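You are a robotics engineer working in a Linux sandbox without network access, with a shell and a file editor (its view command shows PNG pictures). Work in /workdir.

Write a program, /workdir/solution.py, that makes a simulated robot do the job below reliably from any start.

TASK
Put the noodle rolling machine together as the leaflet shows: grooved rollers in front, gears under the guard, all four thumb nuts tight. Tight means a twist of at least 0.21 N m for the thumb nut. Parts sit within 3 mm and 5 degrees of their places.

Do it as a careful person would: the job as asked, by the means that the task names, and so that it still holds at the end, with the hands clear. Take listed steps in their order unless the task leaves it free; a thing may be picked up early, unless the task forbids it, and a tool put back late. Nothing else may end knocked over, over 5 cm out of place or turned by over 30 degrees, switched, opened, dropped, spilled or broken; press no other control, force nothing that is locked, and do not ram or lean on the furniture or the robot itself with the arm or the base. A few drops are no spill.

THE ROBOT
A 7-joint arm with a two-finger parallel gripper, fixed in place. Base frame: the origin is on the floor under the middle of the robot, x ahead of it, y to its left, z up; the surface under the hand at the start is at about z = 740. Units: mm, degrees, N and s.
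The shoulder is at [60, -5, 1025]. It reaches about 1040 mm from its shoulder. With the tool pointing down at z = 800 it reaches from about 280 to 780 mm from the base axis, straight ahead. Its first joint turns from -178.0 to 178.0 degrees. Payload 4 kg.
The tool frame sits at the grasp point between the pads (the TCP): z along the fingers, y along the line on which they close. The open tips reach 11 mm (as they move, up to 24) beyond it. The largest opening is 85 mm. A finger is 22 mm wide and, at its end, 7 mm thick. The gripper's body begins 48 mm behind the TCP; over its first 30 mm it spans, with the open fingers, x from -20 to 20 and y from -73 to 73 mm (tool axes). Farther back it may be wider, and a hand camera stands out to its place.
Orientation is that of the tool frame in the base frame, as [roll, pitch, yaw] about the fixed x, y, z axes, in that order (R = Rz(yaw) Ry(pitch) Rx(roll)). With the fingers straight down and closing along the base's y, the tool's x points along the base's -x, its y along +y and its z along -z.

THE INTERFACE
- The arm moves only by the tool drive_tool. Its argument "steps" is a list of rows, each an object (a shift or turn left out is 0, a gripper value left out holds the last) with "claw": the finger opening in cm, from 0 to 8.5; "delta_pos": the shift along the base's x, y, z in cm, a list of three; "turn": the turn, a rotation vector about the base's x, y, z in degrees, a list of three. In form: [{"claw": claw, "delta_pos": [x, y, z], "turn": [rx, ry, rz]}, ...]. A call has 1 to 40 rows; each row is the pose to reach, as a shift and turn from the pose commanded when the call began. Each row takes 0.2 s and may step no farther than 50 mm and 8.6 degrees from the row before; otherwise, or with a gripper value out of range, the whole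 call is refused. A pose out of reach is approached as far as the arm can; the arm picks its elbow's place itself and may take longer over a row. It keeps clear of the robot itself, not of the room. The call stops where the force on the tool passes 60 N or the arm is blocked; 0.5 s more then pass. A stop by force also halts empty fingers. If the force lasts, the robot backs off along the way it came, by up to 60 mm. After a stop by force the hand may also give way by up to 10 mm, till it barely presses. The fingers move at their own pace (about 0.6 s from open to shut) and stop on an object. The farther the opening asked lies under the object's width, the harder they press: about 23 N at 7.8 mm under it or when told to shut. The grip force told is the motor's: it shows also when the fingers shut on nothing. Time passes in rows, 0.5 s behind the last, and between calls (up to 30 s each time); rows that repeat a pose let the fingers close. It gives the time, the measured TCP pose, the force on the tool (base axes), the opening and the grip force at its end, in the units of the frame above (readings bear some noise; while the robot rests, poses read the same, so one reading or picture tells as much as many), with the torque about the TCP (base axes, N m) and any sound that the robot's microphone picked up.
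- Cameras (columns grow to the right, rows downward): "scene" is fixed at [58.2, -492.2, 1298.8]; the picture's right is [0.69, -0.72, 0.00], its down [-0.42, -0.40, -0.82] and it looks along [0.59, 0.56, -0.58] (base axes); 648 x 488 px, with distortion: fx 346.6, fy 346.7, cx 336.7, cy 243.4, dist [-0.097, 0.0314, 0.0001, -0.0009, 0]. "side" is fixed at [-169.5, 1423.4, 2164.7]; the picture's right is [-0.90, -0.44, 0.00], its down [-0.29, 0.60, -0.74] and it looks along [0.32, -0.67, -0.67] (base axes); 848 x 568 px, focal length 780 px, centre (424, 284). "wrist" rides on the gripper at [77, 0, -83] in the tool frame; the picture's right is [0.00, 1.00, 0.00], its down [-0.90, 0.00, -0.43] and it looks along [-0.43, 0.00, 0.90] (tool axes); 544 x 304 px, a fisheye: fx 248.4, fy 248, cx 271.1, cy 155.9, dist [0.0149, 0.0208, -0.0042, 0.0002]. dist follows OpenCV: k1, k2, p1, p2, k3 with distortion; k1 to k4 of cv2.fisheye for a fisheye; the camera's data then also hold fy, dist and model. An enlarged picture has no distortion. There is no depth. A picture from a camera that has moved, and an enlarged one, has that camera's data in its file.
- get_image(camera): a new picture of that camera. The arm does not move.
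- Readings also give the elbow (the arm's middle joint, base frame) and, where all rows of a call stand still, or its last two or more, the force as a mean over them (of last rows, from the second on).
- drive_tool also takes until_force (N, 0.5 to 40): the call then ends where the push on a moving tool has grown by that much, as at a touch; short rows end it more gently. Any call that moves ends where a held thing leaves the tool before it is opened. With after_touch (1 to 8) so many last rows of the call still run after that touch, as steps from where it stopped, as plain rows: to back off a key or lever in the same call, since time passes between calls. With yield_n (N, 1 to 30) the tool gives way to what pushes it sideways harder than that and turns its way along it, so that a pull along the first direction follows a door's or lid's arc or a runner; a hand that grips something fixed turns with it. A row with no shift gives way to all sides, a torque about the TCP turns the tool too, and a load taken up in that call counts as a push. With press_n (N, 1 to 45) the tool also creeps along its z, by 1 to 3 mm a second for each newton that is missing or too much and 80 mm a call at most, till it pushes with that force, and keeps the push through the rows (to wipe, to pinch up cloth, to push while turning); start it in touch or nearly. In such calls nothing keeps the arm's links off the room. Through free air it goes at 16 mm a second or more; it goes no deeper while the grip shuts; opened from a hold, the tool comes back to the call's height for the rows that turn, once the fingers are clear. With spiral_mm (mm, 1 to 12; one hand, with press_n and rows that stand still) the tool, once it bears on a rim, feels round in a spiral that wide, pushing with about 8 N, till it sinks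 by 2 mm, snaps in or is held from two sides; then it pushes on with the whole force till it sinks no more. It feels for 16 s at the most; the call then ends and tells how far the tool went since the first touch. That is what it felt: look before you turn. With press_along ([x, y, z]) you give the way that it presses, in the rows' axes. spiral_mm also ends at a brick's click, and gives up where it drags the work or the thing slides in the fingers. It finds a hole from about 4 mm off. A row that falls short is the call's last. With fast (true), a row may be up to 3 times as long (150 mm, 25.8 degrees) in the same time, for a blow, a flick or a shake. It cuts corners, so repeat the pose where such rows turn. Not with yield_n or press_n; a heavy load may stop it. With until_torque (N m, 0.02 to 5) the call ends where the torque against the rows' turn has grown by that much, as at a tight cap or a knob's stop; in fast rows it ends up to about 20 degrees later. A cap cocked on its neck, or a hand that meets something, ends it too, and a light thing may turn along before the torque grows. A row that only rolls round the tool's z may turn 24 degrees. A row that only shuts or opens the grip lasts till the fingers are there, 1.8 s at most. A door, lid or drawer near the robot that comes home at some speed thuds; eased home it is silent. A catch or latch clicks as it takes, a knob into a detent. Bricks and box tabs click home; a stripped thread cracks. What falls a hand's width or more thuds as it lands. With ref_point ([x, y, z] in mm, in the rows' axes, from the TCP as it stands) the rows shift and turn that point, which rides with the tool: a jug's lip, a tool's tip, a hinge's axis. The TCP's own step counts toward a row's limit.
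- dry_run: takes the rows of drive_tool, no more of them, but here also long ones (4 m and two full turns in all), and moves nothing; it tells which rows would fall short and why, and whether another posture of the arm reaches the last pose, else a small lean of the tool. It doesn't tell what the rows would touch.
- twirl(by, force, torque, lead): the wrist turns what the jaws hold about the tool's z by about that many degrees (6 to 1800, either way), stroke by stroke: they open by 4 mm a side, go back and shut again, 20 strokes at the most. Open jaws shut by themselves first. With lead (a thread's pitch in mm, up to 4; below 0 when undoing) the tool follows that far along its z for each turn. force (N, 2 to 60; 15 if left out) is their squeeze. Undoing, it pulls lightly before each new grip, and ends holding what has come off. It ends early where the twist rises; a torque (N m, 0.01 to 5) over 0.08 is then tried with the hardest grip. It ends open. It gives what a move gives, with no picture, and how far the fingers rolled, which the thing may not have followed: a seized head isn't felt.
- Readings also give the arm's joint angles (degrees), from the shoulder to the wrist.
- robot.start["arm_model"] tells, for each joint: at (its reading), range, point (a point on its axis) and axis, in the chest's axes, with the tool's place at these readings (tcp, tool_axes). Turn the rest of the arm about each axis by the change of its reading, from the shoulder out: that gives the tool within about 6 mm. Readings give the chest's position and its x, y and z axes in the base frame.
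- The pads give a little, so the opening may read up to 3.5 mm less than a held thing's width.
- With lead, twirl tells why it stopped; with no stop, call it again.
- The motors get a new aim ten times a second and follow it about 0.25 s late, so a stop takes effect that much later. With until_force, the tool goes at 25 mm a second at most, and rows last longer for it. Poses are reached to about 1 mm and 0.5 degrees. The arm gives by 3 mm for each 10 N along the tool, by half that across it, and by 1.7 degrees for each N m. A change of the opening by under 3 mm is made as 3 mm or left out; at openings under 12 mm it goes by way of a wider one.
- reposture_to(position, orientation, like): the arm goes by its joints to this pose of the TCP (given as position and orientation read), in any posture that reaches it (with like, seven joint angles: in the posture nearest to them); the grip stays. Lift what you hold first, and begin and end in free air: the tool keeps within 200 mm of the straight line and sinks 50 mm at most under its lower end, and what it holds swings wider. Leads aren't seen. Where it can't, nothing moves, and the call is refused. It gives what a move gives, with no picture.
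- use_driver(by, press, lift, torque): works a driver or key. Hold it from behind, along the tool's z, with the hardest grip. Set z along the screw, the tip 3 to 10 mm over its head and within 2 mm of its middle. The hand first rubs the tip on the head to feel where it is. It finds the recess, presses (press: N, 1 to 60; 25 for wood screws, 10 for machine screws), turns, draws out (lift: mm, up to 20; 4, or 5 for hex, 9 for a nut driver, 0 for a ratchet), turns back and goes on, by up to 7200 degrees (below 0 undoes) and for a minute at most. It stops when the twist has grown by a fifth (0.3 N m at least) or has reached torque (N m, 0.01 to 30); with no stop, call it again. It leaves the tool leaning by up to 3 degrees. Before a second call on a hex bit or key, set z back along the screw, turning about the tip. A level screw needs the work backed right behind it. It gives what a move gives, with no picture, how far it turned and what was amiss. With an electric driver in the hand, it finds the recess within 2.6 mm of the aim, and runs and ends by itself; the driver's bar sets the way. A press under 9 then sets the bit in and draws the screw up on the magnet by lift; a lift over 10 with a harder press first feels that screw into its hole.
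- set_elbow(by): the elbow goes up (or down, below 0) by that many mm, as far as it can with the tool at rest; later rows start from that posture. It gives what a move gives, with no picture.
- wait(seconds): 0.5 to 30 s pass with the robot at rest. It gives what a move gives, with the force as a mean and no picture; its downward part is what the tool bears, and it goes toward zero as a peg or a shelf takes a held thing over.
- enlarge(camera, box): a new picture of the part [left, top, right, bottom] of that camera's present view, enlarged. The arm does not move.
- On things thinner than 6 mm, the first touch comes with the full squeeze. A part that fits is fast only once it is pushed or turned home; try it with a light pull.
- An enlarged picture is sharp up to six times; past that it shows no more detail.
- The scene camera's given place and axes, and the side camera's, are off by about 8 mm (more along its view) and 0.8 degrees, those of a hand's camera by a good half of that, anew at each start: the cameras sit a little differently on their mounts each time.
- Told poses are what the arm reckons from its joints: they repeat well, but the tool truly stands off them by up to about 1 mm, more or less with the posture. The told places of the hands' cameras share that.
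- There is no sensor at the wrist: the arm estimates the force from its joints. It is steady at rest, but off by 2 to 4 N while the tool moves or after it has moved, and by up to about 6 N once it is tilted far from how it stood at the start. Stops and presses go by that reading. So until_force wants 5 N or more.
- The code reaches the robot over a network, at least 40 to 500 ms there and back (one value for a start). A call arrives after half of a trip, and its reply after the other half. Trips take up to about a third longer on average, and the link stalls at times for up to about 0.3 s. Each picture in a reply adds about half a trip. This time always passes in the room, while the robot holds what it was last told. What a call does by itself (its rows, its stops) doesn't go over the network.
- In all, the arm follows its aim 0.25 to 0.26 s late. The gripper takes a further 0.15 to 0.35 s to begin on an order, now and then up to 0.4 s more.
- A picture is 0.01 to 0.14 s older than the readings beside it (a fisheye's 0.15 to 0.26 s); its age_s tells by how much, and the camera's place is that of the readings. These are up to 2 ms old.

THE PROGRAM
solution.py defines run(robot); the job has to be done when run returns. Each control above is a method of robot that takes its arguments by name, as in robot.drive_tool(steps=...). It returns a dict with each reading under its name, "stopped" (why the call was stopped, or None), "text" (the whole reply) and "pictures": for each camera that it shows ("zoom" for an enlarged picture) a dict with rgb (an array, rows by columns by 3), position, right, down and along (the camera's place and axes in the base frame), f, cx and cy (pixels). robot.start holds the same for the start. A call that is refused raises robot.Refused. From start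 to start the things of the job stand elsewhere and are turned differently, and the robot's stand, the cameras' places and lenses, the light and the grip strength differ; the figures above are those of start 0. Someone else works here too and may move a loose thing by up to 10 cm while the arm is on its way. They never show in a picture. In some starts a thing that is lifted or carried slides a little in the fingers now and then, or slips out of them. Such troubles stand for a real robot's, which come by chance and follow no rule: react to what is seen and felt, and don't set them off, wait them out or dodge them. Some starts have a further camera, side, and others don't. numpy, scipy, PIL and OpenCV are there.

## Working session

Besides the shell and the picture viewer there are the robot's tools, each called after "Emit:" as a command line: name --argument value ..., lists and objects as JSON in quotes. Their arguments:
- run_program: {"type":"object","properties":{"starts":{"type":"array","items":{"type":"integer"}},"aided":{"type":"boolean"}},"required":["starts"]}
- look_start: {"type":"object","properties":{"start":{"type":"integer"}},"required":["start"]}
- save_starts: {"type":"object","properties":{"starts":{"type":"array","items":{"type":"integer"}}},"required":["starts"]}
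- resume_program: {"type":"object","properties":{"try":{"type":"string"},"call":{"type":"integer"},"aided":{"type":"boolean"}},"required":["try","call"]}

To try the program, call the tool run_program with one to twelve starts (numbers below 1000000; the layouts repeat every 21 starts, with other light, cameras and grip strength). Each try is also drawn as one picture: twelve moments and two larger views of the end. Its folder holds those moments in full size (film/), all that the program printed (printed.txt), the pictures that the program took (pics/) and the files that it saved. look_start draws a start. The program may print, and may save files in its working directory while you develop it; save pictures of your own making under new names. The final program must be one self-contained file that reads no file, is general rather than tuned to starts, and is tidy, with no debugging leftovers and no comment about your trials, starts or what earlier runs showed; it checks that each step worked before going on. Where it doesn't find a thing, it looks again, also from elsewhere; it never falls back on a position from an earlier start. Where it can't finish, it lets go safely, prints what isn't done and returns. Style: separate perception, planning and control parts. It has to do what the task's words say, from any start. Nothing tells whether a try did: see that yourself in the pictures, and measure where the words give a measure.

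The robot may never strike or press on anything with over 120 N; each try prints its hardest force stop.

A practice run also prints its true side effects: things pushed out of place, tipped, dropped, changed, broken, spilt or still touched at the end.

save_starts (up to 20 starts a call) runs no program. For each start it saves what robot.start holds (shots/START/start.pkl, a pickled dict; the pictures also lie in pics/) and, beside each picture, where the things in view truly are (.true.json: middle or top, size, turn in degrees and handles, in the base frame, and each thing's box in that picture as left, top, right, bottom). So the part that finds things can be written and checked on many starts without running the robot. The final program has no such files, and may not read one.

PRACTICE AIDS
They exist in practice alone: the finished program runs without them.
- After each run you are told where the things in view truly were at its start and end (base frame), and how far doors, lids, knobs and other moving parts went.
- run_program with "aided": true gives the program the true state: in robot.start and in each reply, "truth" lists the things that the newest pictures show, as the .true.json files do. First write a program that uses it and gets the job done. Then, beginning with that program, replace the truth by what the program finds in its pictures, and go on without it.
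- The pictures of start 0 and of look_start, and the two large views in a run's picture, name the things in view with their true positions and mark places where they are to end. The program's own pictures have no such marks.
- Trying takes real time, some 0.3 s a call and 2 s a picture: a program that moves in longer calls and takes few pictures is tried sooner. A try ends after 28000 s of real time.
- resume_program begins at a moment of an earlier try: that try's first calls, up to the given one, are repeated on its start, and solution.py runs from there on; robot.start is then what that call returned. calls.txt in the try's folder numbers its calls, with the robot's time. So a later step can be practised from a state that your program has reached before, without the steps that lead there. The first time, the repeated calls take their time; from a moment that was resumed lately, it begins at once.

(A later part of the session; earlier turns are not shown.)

View /workdir/pics/a.png

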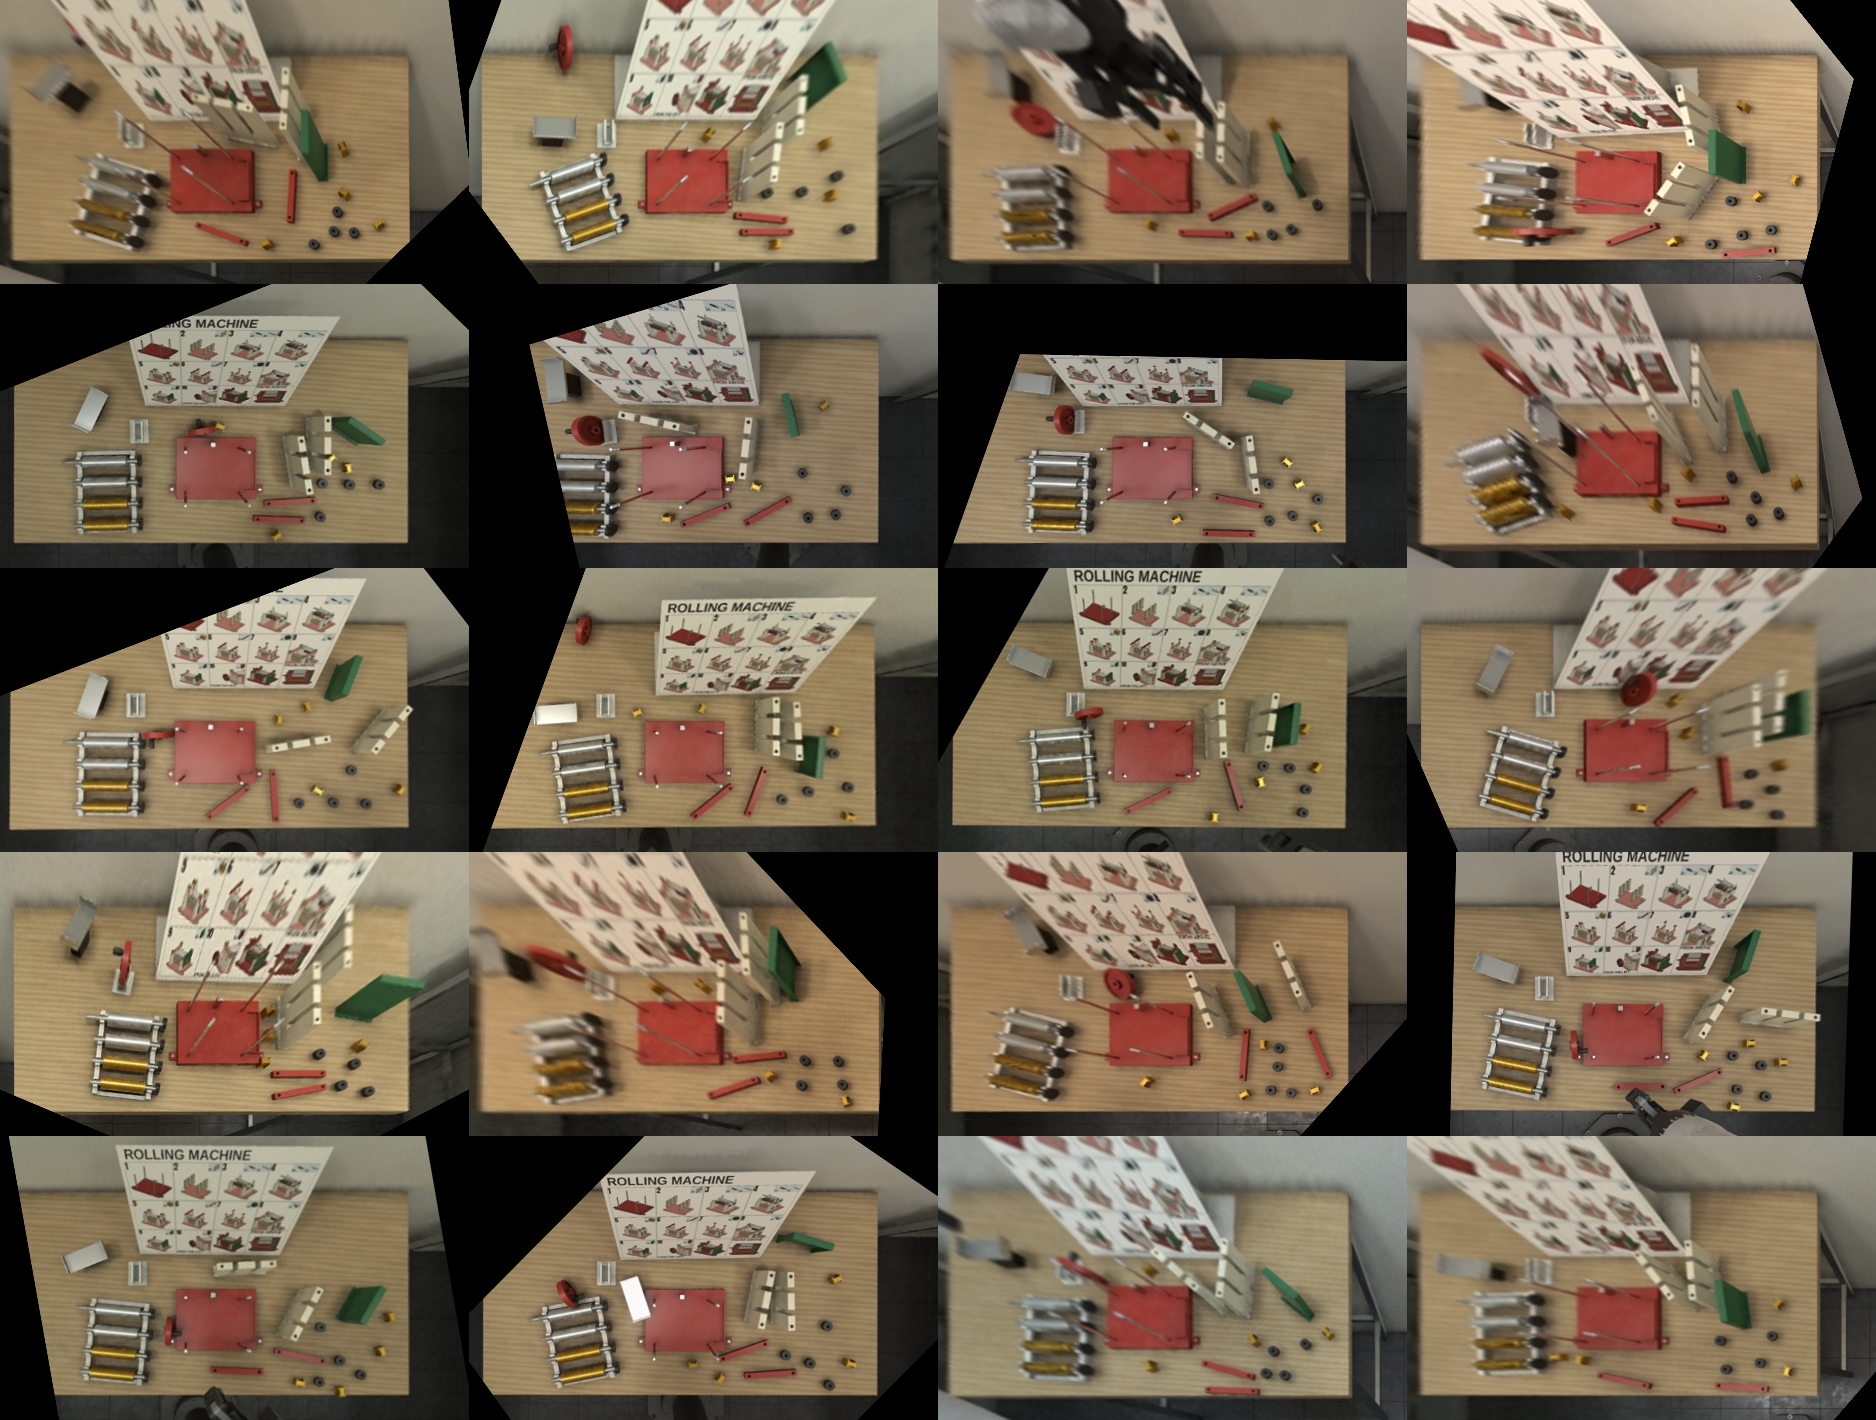

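```bash
cd /workdir; ls -la . src dev runs; cat src/a_geometry.py
```

```text
.:
total 44
drwxr-xr-x  8 agent agent 4096 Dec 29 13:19 .
drwxr-xr-x 22 root  root  4096 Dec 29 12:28 ..
drwxr-xr-x  2 agent agent 4096 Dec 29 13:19 dev
drwxr-xr-x  2 agent agent 4096 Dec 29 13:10 pics
drwxr-xr-x  8 agent agent 4096 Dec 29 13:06 runs
drwxr-xr-x 22 agent agent 4096 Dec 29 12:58 shots
-rw-r--r--  1 agent agent 5430 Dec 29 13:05 solution.py
drwxr-xr-x  2 agent agent 4096 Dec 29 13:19 src
drwxr-xr-x  3 agent agent 4096 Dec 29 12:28 start0

dev:
total 41976
drwxr-xr-x 2 agent agent     4096 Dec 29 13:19 .
drwxr-xr-x 8 agent agent     4096 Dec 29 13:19 ..
-rw-r--r-- 1 agent agent     6068 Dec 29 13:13 ba.py
-rw-r--r-- 1 agent agent     3400 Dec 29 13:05 base.py
-rw-r--r-- 1 agent agent     1042 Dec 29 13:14 base_fit.pkl
-rw-r--r-- 1 agent agent     3362 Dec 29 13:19 bases.pkl
-rw-r--r-- 1 agent agent     1298 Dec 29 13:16 chk.py
-rw-r--r-- 1 agent agent     1401 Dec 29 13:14 fit_base.py
-rw-r--r-- 1 agent agent     3560 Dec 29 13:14 fit_parts.py
-rw-r--r-- 1 agent agent     1431 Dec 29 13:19 lib.py
-rw-r--r-- 1 agent agent 42923194 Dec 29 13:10 log12.pkl
-rw-r--r-- 1 agent agent      633 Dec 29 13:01 mont.py
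-rw-r--r-- 1 agent agent     1141 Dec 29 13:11 rect.py
-rw-r--r-- 1 agent agent     1429 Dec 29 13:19 t_base.py

runs:
total 32
drwxr-xr-x 8 agent agent 4096 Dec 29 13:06 .
drwxr-xr-x 8 agent agent 4096 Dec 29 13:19 ..
drwxr-xr-x 3 agent agent 4096 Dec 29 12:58 002_start1
drwxr-xr-x 4 agent agent 4096 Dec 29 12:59 003_start0
drwxr-xr-x 4 agent agent 4096 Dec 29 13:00 004_start12
drwxr-xr-x 4 agent agent 4096 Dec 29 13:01 005_start12
drwxr-xr-x 4 agent agent 4096 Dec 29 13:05 006_start12
drwxr-xr-x 4 agent agent 4096 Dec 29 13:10 007_start12

src:
total 44
drwxr-xr-x 2 agent agent  4096 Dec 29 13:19 .
drwxr-xr-x 8 agent agent  4096 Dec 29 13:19 ..
-rw-r--r-- 1 agent agent  9593 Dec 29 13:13 a_geometry.py
-rw-r--r-- 1 agent agent  4906 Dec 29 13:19 b_shapes.py
-rw-r--r-- 1 agent agent 13268 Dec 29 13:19 c_vision.py
"""Assembles the noodle rolling machine as its leaflet shows.

The file has five parts: geometry, the shapes of the things, perception, planning and control.
Lengths are in mm, angles in degrees, poses are 4 x 4 matrices in the robot's base frame.
"""
import itertools

import cv2
import numpy as np
from scipy.spatial.transform import Rotation

# ======================================================================================
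# Geometry
# ======================================================================================

X, Y, Z = np.eye(3)


def unit(v):
    v = np.asarray(v, float)
    return v / np.maximum(np.linalg.norm(v, axis=-1, keepdims=True), 1e-12)


def shift(x=0.0, y=0.0, z=0.0):
    pose = np.eye(4)
    pose[:3, 3] = x, y, z
    return pose


def turn(axis, degrees):
    pose = np.eye(4)
    pose[:3, :3] = Rotation.from_rotvec(np.asarray(axis, float) * degrees, degrees=True).as_matrix()
    return pose


def frame(origin, x, y, z):
    pose = shift(*origin)
    pose[:3, :3] = np.column_stack([x, y, z])
    return pose


def inverse(pose):
    return frame(-pose[:3, :3].T @ pose[:3, 3], *pose[:3, :3])


def apply(pose, points):
    return np.asarray(points, float) @ pose[:3, :3].T + pose[:3, 3]


def place_of(pose):
    return pose[:3, 3].copy()


def moved(pose, by):
    return shift(*by) @ pose


def twist(six):
    """The pose for a shift (mm) and a rotation vector (degrees)."""
    return shift(*six[:3]) @ turn(six[3:], 1.0)


def untwist(pose):
    return np.r_[pose[:3, 3], Rotation.from_matrix(pose[:3, :3]).as_rotvec(degrees=True)]


def gap(a, b):
    """Distance and angle between two poses."""
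    six = untwist(inverse(a) @ b)
    return np.linalg.norm(six[:3]), np.linalg.norm(six[3:])


def bearing(v):
    return np.degrees(np.arctan2(v[1], v[0]))


def heading(degrees):
    return turn(Z, degrees)[:3, 0]


def wrap(degrees):
    return (degrees + 180.0) % 360.0 - 180.0


def angle_between(a, b):
    return np.degrees(np.arccos(np.clip(unit(a) @ unit(b), -1.0, 1.0)))


def spaced(low, high, step):
    """Middles of equal pieces of a range, each about a step long."""
    count = max(1, int((high - low) / step + 0.63))
    return low + (np.arange(count) + 0.5) * (high - low) / count


def edge_rows(points, tangent, first, second, rounding, side=0.0):
    """Edge samples: core point, tangent, both face normals, rounding, and side for a rod's flank."""
    columns = [np.broadcast_to(c, points.shape) for c in (points, tangent, first, second)]
    return np.hstack(columns + [np.tile([rounding, side], (len(points), 1))])


class Box:
    """A block between the given ranges, with rounded edges."""

    def __init__(self, x, y, z, rounding=0.0, colour=None, drawn=True):
        limits = np.sort(np.array([x, y, z], float), axis=1)
        self.middle, self.half = limits.mean(1), (limits[:, 1] - limits[:, 0]) / 2
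        self.rounding, self.colour, self.drawn = rounding, colour, drawn
        normals = np.vstack([np.eye(3), -np.eye(3)])
        self.planes = np.column_stack([normals, normals @ self.middle + np.tile(self.half, 2)])

    def edges(self, step):
        rows, axes, core = [], np.eye(3), self.half - self.rounding
        for k, s, t in itertools.product(range(3), (-1, 1), (-1, 1)):
            i, j = (k + 1) % 3, (k + 2) % 3
            run = spaced(-core[k], core[k], step)[:, None] * axes[k]
            points = self.middle + run + s * core[i] * axes[i] + t * core[j] * axes[j]
            rows.append(edge_rows(points, axes[k], s * axes[i], t * axes[j], self.rounding))
        return np.vstack(rows)

    def skin(self, step):
        rows = []
        for k, s in itertools.product(range(3), (-1, 1)):
            runs = [[s * h] if i == k else spaced(-h, h, step) for i, h in enumerate(self.half)]
            points = self.middle + np.array(list(itertools.product(*runs)))
            rows.append(np.hstack([points, np.tile(s * np.eye(3)[k], (len(points), 1))]))
        return np.vstack(rows)


class Rod:
    """A cylinder along axis 0, 1 or 2 through a point, over a range of that axis."""

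    def __init__(self, axis, through, span, radius, rounding=0.0, colour=None, drawn=True):
        self.axis, self.u, self.v = np.roll(np.eye(3), -axis, axis=0)
        self.foot = np.asarray(through, float) * (1 - self.axis)
        self.span, self.radius, self.rounding = sorted(span), radius, rounding
        self.colour, self.drawn = colour, drawn
        normals = np.vstack([self.spokes(12), self.axis, -self.axis])
        reach = np.r_[np.full(12, 0.97 * radius), self.span[1], -self.span[0]]
        self.planes = np.column_stack([normals, normals @ self.foot + reach])

    def spokes(self, count):
        angles = np.arange(count)[:, None] * 2 * np.pi / count
        return np.cos(angles) * self.u + np.sin(angles) * self.v

    def rim(self, level, radius, facing, outward, step):
        spokes = self.spokes(max(12, int(2 * np.pi * self.radius / step / 4 + 0.37) * 4))
        points = self.foot + level * self.axis + radius * spokes
        return edge_rows(points, np.cross(self.axis, spokes), facing * self.axis, outward * spokes, self.rounding)

    def edges(self, step):
        r, (low, high) = self.rounding, self.span
        core = self.foot + spaced(low + r, high - r, step)[:, None] * self.axis
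        flanks = [edge_rows(core, self.axis, 0, 0, self.radius, side) for side in (-1, 1)]
        return np.vstack(flanks + [self.rim(low + r, self.radius - r, -1, 1, step),
                                   self.rim(high - r, self.radius - r, 1, 1, step)])

    def skin(self, step):
        spokes = self.spokes(max(8, int(2 * np.pi * self.radius / step)))
        rows = [np.hstack([self.foot + level * self.axis + self.radius * spokes, spokes])
                for level in spaced(*self.span, step)]
        for (level, facing), radius in itertools.product(zip(self.span, (-1, 1)), spaced(0, self.radius, step)):
            spokes = self.spokes(max(3, int(2 * np.pi * radius / step)))
            points = self.foot + level * self.axis + radius * spokes
            rows.append(np.hstack([points, np.tile(facing * self.axis, (len(points), 1))]))
        return np.vstack(rows)


def bore(axis, mouth, facing, radius, step=1.5):
    """Edge samples of the mouth of a round hole."""
    return Rod(axis, mouth, (0, 1), radius).rim(mouth[axis], radius, facing, -1, step)


class Shape:
    """A rigid thing made of boxes and rods, with samples of its edges and of its skin."""

    def __init__(self, solids, marks=(), step=3.0, colour=None):
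        self.solids = solids
        self.planes = np.stack([s.planes[np.arange(14) % len(s.planes)] for s in solids])
        edges, skin, self.colours = list(marks), [], []
        owners = [-1] * sum(len(rows) for rows in marks)
        for index, solid in enumerate(solids):
            others = np.arange(len(solids)) != index
            rows = solid.skin(2 * step)
            rows = rows[self.distance(rows[:, :3], others) > 0.05]
            skin.append(rows)
            self.colours += [solid.colour or colour] * len(rows)
            if solid.drawn:
                rows = solid.edges(step)
                corner = rows[:, :3] + rows[:, 12:13] * (rows[:, 6:9] + rows[:, 9:12])
                edges.append(rows[(self.distance(corner, others) > 0.3) | (rows[:, 13] != 0)])
                owners += [index] * len(edges[-1])
        self.owners = np.array(owners)
        self.edges = np.vstack(edges) if edges else np.zeros((0, 14))
        self.skin, self.colours = np.vstack(skin), np.array(self.colours)
        self.low, self.high = self.skin[:, :3].min(0), self.skin[:, :3].max(0)
        self.middle, self.radius = (self.low + self.high) / 2, np.linalg.norm(self.high - self.low) / 2

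    def distance(self, points, which=slice(None)):
        """How far points lie outside the shape (at least); negative inside."""
        planes = self.planes[which]
        return (planes[..., :3] @ points.T - planes[..., 3:]).max(1).min(0, initial=np.inf)

    def hides(self, eye, points, margin, owners=-1):
        """Which points the shape, grown by a margin, hides from the eye; a point's own solid doesn't count."""
        normals, reach = self.planes[..., :3], self.planes[..., 3:] + margin
        inside = reach - normals @ points.T
        rate = normals @ (eye - points).T
        cut = inside / np.where(np.abs(rate) < 1e-9, 1e-9, rate)
        enter = np.where(rate <= -1e-9, cut, 0.0).max(1, initial=0.0)
        leave = np.where(rate > -1e-9, cut, 1.0).min(1, initial=1.0)
        return ((enter < leave) & (np.arange(len(self.planes))[:, None] != owners)).any(0)

    def outline(self, eye):
        """Edge points that the eye sees, their tangents, which are silhouettes, and their rows."""
        core, tangent, first, second = (self.edges[:, k:k + 3] for k in (0, 3, 6, 9))
        rounding, side = self.edges[:, 12], self.edges[:, 13]
        sight = eye - core
        sees_first, sees_second = (sight * first).sum(1) > rounding, (sight * second).sum(1) > rounding
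        across, outward = unit(np.cross(tangent, sight)), unit(first + second)
        across *= np.where(side != 0, side, np.sign((across * outward).sum(1)))[:, None]
        crease = sees_first & sees_second
        points = core + rounding[:, None] * np.where(crease[:, None], outward, across)
        rows = np.flatnonzero(sees_first | sees_second | (side != 0))
        rows = rows[~self.hides(eye, points[rows] + 0.3 * unit(sight[rows]), -0.1, self.owners[rows])]
        return points[rows], tangent[rows], ~crease[rows], rows
```

```bash
cd /workdir; cat src/b_shapes.py src/c_vision.py
```

```text
# ======================================================================================
# The shapes of the things, and their places in the machine
# ======================================================================================
# The machine's frame lies on the base plate between the studs: x to the back, y to the left.

BENCH_HEIGHT = 740.0
PLATE = 14.0
STUD_X, STUD_Y, STUD_TOP = 66.0, 79.0, 122.5
POST_X, POST_TOP = 78.0, 27.5
SLOT_X, FRAME_TOP, BAR_TOP = 30.0, 94.0, 106.0
LOWER_AXLE, UPPER_AXLE = 33.0, 65.0
SHAFT_SHOULDER, SHAFT_END = 97.0, 127.0
SIGNS = (-1, 1)


def base_shape():
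    solids = [Box((-87.3, 97.4), (-131.6, 107.8), (-PLATE, 0), 1.5),
              Box((POST_X - 6.7, POST_X + 6.7), (-6.7, 6.7), (0, POST_TOP), 1.0, "steel"),
              Box((-60.5, 60.5), (-130, -126.5), (0, 6), drawn=False)]
    for s in SIGNS:
        solids.append(Box((s * 57.2, s * 60.5), (-126.5, -96.7), (0, 6), drawn=False))
        solids += [Rod(2, (s * STUD_X, t * STUD_Y, 0), (0, STUD_TOP), 3.9, 1.0, "steel") for t in SIGNS]
    for screw, ear in ((120, (107.8, 130)), (-144.1, (-154, -131.6))):
        solids += [Box((-71.9, -48.1), ear, (-PLATE, -9.5), 0.5),
                   Rod(2, (-60, screw, 0), (-9.5, -7), 4.3, 0.5, "steel")]
    return Shape(solids, colour="red")


def frame_shape():
    wall = (-9, 9)
    solids = [Box((-15, 15), (-78, 78), (0, 7)), Box(wall, (-78, 78), (7, 27))]
    solids += [Box(wall, tooth, (27, FRAME_TOP)) for tooth in ((-78, -36.8), (-23.2, 23.2), (36.8, 78))]
    return Shape(solids, [bore(2, (0, s * STUD_X, FRAME_TOP), 1, 4.7) for s in SIGNS], colour="pale")


def bar_shape():
    return Shape([Box((-8.9, 8.9), (-78, 78), (0, 12))],
                 [bore(2, (0, s * STUD_X, 12), 1, 4.9) for s in SIGNS], 2.0, "red")


def block_shape():
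    flanges = [Box((s * 9.7, s * 12.4), (-11, 11), (0, 22), 0.9) for s in SIGNS]
    return Shape(flanges + [Box((-9.7, 9.7), (-5.8, 5.8), (0, 21.9), 0.3)], (), 1.2, "brass")


def nut_shape():
    return Shape([Rod(2, (0, 0, 0), (4, 14.7), 14.7, 0.7), Rod(2, (0, 0, 0), (0, 4), 9, drawn=False)],
                 [bore(2, (0, 0, 14.0), 1, 4.2, 0.8)], 1.5, "dark")


def roller_shape(colour, driven=False):
    spans = [((-63, 63), 16, colour), ((-SHAFT_SHOULDER, -63), 6, "steel"), ((63, 95.8), 6, "steel"),
             ((95.8, 105), 16.7, "dark")] + driven * [((-SHAFT_END, -SHAFT_SHOULDER), 4.9, "steel")]
    return Shape([Rod(0, (0, 0, 0), span, radius, 0.5, paint) for span, radius, paint in spans], (), 2.5)


def guard_shape():
    solids = [Box((0.4, 4.3), (-56, 56), (0, 92), 0.8), Box((4.3, 14), (-56, 56), (0, 3.9), 0.8),
              Box((-14.5, 0.4), (-56, 56), (88, 92), 0.8)]
    return Shape(solids + [Box((-14.5, 0.4), (s * 52, s * 56), (0, 88), 0.8) for s in SIGNS], colour="green")


def feed_table_shape():
    solids = [Box((-60, 60), (-26.5, 26.5), (46, 50), 0.8), Box((-30, 30), (-15.5, 15.5), (0, 46), 0.8, "dark")]
    return Shape(solids + [Box((s * 58, s * 60), (-26.5, 26.5), (50, 62), 0.8) for s in SIGNS], (), 2.5, "grey")


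def wheel_shape():
    solids = [Rod(0, (0, 0, 0), (-8, 8), 42, 0.7), Rod(0, (0, 0, 0), (8, 14), 12, 0.7),
              Rod(0, (0, 0, 0), (-10, -8), 12, drawn=False), Rod(0, (0, 0, 26), (-36, -8), 6.9, 2.0, "dark")]
    return Shape(solids, [bore(0, (14, 0, 0), 1, 5.6), bore(0, (8, 0, 0), 1, 34.3, 3.0)], 2.0, "red")


def tip_reach(opening):
    """How far the finger tips stand beyond the TCP at an opening."""
    return np.sqrt(57.5 ** 2 - (opening / 2 - 5.7) ** 2) - 33.2


def hand_solids(opening):
    """The gripper's fingers and palm in the tool frame."""
    pad, tip = opening / 2, tip_reach(opening)
    solids = [Box((-20, 20), (-42, 42), (-85, -56), drawn=False),
              Rod(2, (0, 0, 0), (-140, -78), 38.5, drawn=False)]
    knuckle = np.array([58 + 0.05 * opening, -63 - 0.28 * opening])
    for s in SIGNS:
        steps = [(11, 0, 7.3, 37.5, 0), (8, 7, 14, 38, 5), (8, 7, 18, 40, 18), (10, 5, 24, 45, 30),
                 (15, 1, 31, 57, 39)]
        solids += [Box((-wide, wide), (s * (pad + inner), s * (pad + outer)), (tip - far, tip - near), drawn=False)
                   for wide, inner, outer, far, near in steps]
        for part in (0.35, 0.7, 1.0):
            y, z = (1 - part) * np.array([pad + 25, tip - 51]) + part * knuckle
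            inner = (1 - part) * pad + part * 8
            solids.append(Box((-20, 20), (s * inner, s * (y + 6)), (z - 12, z + 5), drawn=False))
    return solids


def wrist_solids():
    """What rides behind the gripper: the wrist, the camera and the other attachments."""
    return [Rod(2, (0, 0, 0), (-355, -140), 48, drawn=False), Box((62, 104), (-16, 16), (-118, -76), drawn=False),
            Box((30, 80), (-10, 10), (-135, -100), drawn=False), Box((30, 82), (-47, 47), (-190, -140), drawn=False),
            Box((-60, -35), (-16, 16), (-138, -90), drawn=False)]


# ======================================================================================
# Perception: pictures, fitting shapes to them, and finding things
# ======================================================================================

BENCH_COLOUR = np.array([186.0, 158.0, 112.0])


def rise(value, low, high):
    return np.clip((value - low) / (high - low), 0.0, 1.0)


def nearest_pixel(image, pixels, *layer):
    columns = np.clip(np.rint(pixels[..., 0]), 0, image.shape[1] - 1).astype(int)
    rows = np.clip(np.rint(pixels[..., 1]), 0, image.shape[0] - 1).astype(int)
    return image[(rows, columns) + layer]


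class View:
    """A picture without distortion, its camera's pose, and the shapes that stand before the lens."""

    def __init__(self, rgb, focal, centre, pose, screens=(), gain=1.0):
        self.rgb, self.focal, self.centre, self.pose = rgb, focal, np.array(centre, float), pose
        self.screens, self.gain = list(screens), gain
        self.size = np.array(rgb.shape[1::-1])
        self.tone = cv2.GaussianBlur(np.sqrt(255.0 * rgb.astype(np.float32)), (0, 0), 0.8)
        self.cache = {}

    @property
    def eye(self):
        return self.pose[:3, 3]

    def project(self, points):
        local = apply(inverse(self.pose), points)
        return local[..., :2] / np.maximum(local[..., 2:], 1.0) * self.focal + self.centre

    def contains(self, pixels, border=3):
        return ((pixels >= border) & (pixels < self.size - border)).all(-1)

    def grain(self, point):
        """The size of a pixel at a point."""
        return max(apply(inverse(self.pose), point)[2], 20.0) / self.focal

    def shrunk(self, factor):
        if factor <= 1:
            return self
        if factor not in self.cache:
            rgb = cv2.resize(self.rgb, None, fx=1 / factor, fy=1 / factor, interpolation=cv2.INTER_AREA)
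            self.cache[factor] = View(rgb, self.focal / factor, (self.centre + 0.5) / factor - 0.5, self.pose)
        small = self.cache[factor]
        small.pose, small.screens, small.gain = self.pose, self.screens, self.gain
        return small

    def shows(self, points, others=()):
        """Which points are in the picture and not behind the hand or one of the other things."""
        seen = self.contains(self.project(points))
        for shape, pose in self.screens + list(others):
            if not seen.any():
                break
            local, eye = apply(inverse(pose), points[seen]), apply(inverse(pose), self.eye)
            rays, to_middle = unit(local - eye), shape.middle - eye
            if (np.linalg.norm(np.cross(rays, to_middle), axis=1) < shape.radius + 2).any():
                seen[seen] = ~shape.hides(eye, local, 0.8)
        return seen

    def paint(self, name):
        """How well each pixel matches a named colour, from 0 to 1."""
        if "red" not in self.cache:
            red, green, blue = cv2.split(cv2.GaussianBlur(self.rgb, (0, 0), 0.7).astype(np.float32)
                                         * np.float32(self.gain) + 6)
            warm, yellow = np.log(red / green), np.log(green / blue)
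            light = (red + green + blue) / (BENCH_COLOUR.sum() + 18)
            grey = rise(yellow + 0.5 * warm, 0.36, 0.27) * rise(np.abs(warm), 0.26, 0.18)
            self.cache.update(
                red=rise(warm - 0.6 * yellow, 0.10, 0.25), green=rise(warm, -0.05, -0.2),
                brass=rise(yellow, 0.50, 0.70) * rise(warm - 0.6 * yellow, 0.1, 0.0), grey=grey,
                pale=grey * rise(light, 0.5, 0.75),
                dark=np.maximum(grey * rise(light, 0.95, 0.7), rise(light, 0.42, 0.3) * rise(np.abs(warm), 0.5, 0.35)),
                wood=rise(np.hypot(warm - 0.165, 0.7 * (yellow - 0.34)), 0.13, 0.08) * rise(light, 0.3, 0.4))
        return self.cache[name]

    def contours(self):
        """How strong an edge runs through or next to each pixel, for eight directions of its normal."""
        if "contours" not in self.cache:
            dx, dy = (cv2.Sobel(self.tone, cv2.CV_32F, *order, scale=0.25) for order in ((1, 0), (0, 1)))
            layers = []
            for angle in np.arange(8) * np.pi / 8:
                across = np.linalg.norm(dx * np.cos(angle) + dy * np.sin(angle), axis=2)
                along = np.linalg.norm(dy * np.cos(angle) - dx * np.sin(angle), axis=2)
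                strength = np.maximum(across - along, 0).astype(np.float32) ** 2
                layers.append(cv2.blur(cv2.dilate(strength / (strength + 100), np.ones((3, 3))), (3, 3)))
            self.cache["contours"] = np.stack(layers, 2)
        return self.cache["contours"]


class Tracing:
    """The edges of a posed shape in one view: where they should lie, and the contrast across them."""

    def __init__(self, shape, pose, view, others, reach):
        points, tangents, self.silhouette, _ = shape.outline(apply(inverse(pose), view.eye))
        points, tangents = apply(pose, points), tangents @ pose[:3, :3].T
        seen = view.shows(points, others)
        self.view, self.points, self.silhouette = view, points[seen], self.silhouette[seen]
        self.pixels = view.project(self.points)
        along = unit(view.project(self.points + 0.1 * tangents[seen]) - self.pixels)
        self.normals = along[:, ::-1] * [-1, 1]
        self.weights = np.where(self.silhouette, 1.0, 0.4)
        self.offsets = np.arange(-reach, reach + 0.1, 0.5)
        self.contrast = np.zeros((0, len(self.offsets)))
        if seen.any():
            steps = np.arange(-reach - 0.5, reach + 0.6, 0.5)[None, :, None] * self.normals[:, None]
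            lines = [(self.pixels[:, None] + steps + side * along[:, None]).astype(np.float32) for side in (-1.5, 0, 1.5)]
            profile = sum(cv2.remap(view.tone, line, None, cv2.INTER_CUBIC, borderMode=cv2.BORDER_REPLICATE)
                          for line in lines) / 3
            self.contrast = np.linalg.norm(profile[:, 2:] - profile[:, :-2], axis=2)

    def slopes(self, pivot):
        """How far each edge moves across itself for each of the six motions of a pivot frame."""
        motions = [pivot @ twist(0.01 * row) @ inverse(pivot) for row in np.eye(6)]
        return np.column_stack([((self.view.project(apply(m, self.points)) - self.pixels) * self.normals).sum(1)
                                for m in motions]) / 0.01

    def matches(self):
        """The offset and the trust of the picture's edge that goes with each sample."""
        before, peak, after = self.contrast[:, :-2], self.contrast[:, 1:-1], self.contrast[:, 2:]
        offsets, reach = self.offsets[1:-1], self.offsets[-1]
        merit = np.sqrt(peak) * ((peak >= before) & (peak > after) & (peak > 2.5))
        best = np.arange(len(peak)), (merit * np.exp(-1.1 * (offsets / reach) ** 2)).argmax(1)
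        fine = offsets + 0.25 * (before - after) / np.minimum(before - 2 * peak + after, -1e-6)
        return np.where(merit[best] > 0, fine[best], 0.0), np.minimum(merit[best] ** 2 / 10, 1.0)


def rough_fit(shape, pose, views, pivot, spread, others=()):
    """Searches the whole spread of poses for the one that lays the most edges on edges."""
    random = np.random.default_rng(0)
    for _ in range(2):
        sway = 2.2 * (np.max(spread[:3]) + 0.7 * np.radians(np.max(spread[3:])) * shape.radius)
        middle = apply(pose, shape.middle)
        small = [view.shrunk(int(np.clip(sway / view.grain(middle) / 22 + 0.7, 1, 4))) for view in views]
        reach = int(np.clip(max(sway / view.grain(middle) for view in small), 6, 40))
        tracings = [Tracing(shape, pose, view, others, reach) for view in small]
        thin = slice(None, None, 1 + sum(len(t.points) for t in tracings) // 500)
        slopes = np.vstack([t.slopes(pivot) for t in tracings])[thin]
        if len(slopes) < 10:
            return pose
        power = np.vstack([t.contrast for t in tracings])[thin].astype(np.float32) ** 2
        power = power / (power + 50) * np.concatenate([t.weights for t in tracings])[thin, None]
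        best = np.zeros((1, 6))
        for level in range(4):
            width = max(1, int(reach / 2 ** (level + 1)))
            eased = cv2.blur(cv2.dilate(power, np.ones((1, width | 1))), ((width + 1) | 1, 1))
            tried = np.vstack([best, best[random.integers(len(best), size=1200)]
                               + random.normal(size=(1200, 6)) * spread * 0.45 ** level])
            columns = np.clip(np.rint(2 * (tried @ slopes.T + reach)), 0, 4 * reach).astype(int)
            merit = eased[np.arange(len(slopes)), columns].mean(1) - 0.004 * ((tried / spread) ** 2).sum(1)
            best = tried[np.argsort(-merit)[:10]]
        pose = pivot @ twist(best[0]) @ inverse(pivot) @ pose
        spread = 0.3 * spread
    return pose


def weigh(tracing, reach):
    offsets, trust = tracing.matches()
    weights = trust * tracing.weights / (1 + (4 * offsets / reach) ** 2)
    return offsets, weights * min(1.0, 150 / max(len(offsets), 1)) / 0.5 ** 2


def fit(shape, pose, views, pivot, spread, others=(), rough=True):
    """The pose that best lays the shape's edges on the pictures' edges.

    It moves about the pivot frame, by about the spread (three shifts, three turns).
    """
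    spread, change = np.array(spread, float), np.zeros(6)
    if rough:
        change = untwist(inverse(pivot) @ rough_fit(shape, pose, views, pivot, spread, others) @ inverse(pose) @ pivot)
    for reach in (5, 4, 3, 2.5, 2.5):
        normal, right = np.diag(spread ** -2), -change * spread ** -2
        for view in views:
            tracing = Tracing(shape, pivot @ twist(change) @ inverse(pivot) @ pose, view, others, reach)
            slopes, (offsets, weights) = tracing.slopes(pivot), weigh(tracing, reach)
            normal, right = normal + (slopes.T * weights) @ slopes, right + slopes.T @ (weights * offsets)
        change = untwist(twist(np.linalg.solve(normal, right)) @ twist(change))
    return pivot @ twist(change) @ inverse(pivot) @ pose


def skin_in_sight(shape, pose, eye, count):
    """About so many skin points that face the eye and have a colour of their own, and those colours."""
    eye = apply(inverse(pose), eye)
    facing = (unit(eye - shape.skin[:, :3]) * shape.skin[:, 3:]).sum(1)
    chance = np.random.default_rng(0).random(len(facing))
    rows = np.flatnonzero((facing > chance) & (shape.colours != "steel"))
    rows = rows[::1 + len(rows) // (2 * count)]
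    rows = rows[~shape.hides(eye, shape.skin[rows, :3] + 0.5 * shape.skin[rows, 3:], 0.0)]
    return apply(pose, shape.skin[rows, :3]), shape.colours[rows]


def agreement(shape, pose, views, others=()):
    """How well a posed shape explains the pictures, from 0 to 1, by its edges and by its colours."""
    edges, colours = [], []
    for view in views:
        view = view.shrunk(int(np.clip(0.45 / view.grain(apply(pose, shape.middle)), 1, 4)))
        tracing = Tracing(shape, pose, view, others, 3)
        offsets, trust = tracing.matches()
        edges += list((np.minimum(2 * trust, 1) * rise(np.abs(offsets), 1.8, 0.8))[tracing.silhouette])
        points, names = skin_in_sight(shape, pose, view.eye, 150)
        seen = view.shows(points, others)
        colours += [nearest_pixel(view.paint(name), pixel) for name, pixel in zip(names[seen], view.project(points[seen]))]
    if len(edges) < 15 or len(colours) < 5:
        return 0.0
    return float(np.mean(edges) * min(1.0, np.mean(colours) / 0.7))


def sweep(shape, rests, view, spots, others=()):
    """Tries each resting pose at each spot on the bench; gives (merit, pose) for the likeliest ones."""
    small = view.shrunk(int(np.clip(shape.radius / 45 / view.grain(spots.mean(0)) + 0.5, 1, 4)))
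    cells = np.unique(np.floor(spots[:, :2] / 80), axis=0, return_inverse=True)[1].ravel()
    found = []
    for cell, rest in itertools.product(range(cells.max() + 1), rests):
        places = spots[cells == cell]
        anchor = places.mean(0)
        pose, steps = moved(rest, anchor), (places - anchor)[:, None]
        skin, names = skin_in_sight(shape, pose, view.eye, 30)
        seen = view.shows(skin, others)
        if seen.sum() < 0.4 * len(seen) or seen.sum() < 3:
            continue
        pixels, names = small.project(skin[seen] + steps), names[seen]
        inside = sum(nearest_pixel(small.paint(name), pixels[:, names == name]).sum(1) for name in set(names))
        inside = inside / len(names)
        if inside.max() < 0.5:
            continue
        steps, inside = steps[inside >= 0.5], inside[inside >= 0.5]
        points, tangents, silhouette, _ = shape.outline(apply(inverse(pose), view.eye))
        rows = np.flatnonzero(silhouette)[::1 + silhouette.sum() // 90]
        points, tangents = apply(pose, points[rows]), tangents[rows] @ pose[:3, :3].T
        seen = view.shows(points, others)
        along = small.project(points + tangents) - small.project(points)
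        layers = np.rint(np.arctan2(along[:, 0], -along[:, 1]) / (np.pi / 8)).astype(int) % 8
        edges = nearest_pixel(small.contours(), small.project(points[seen] + steps), layers[seen]).sum(1)
        merit = 0.5 * inside + edges / max(seen.sum(), 0.75 * len(seen))
        found.append((merit.max(), moved(pose, steps[merit.argmax(), 0])))
    return sorted(found, key=lambda item: -item[0])
```

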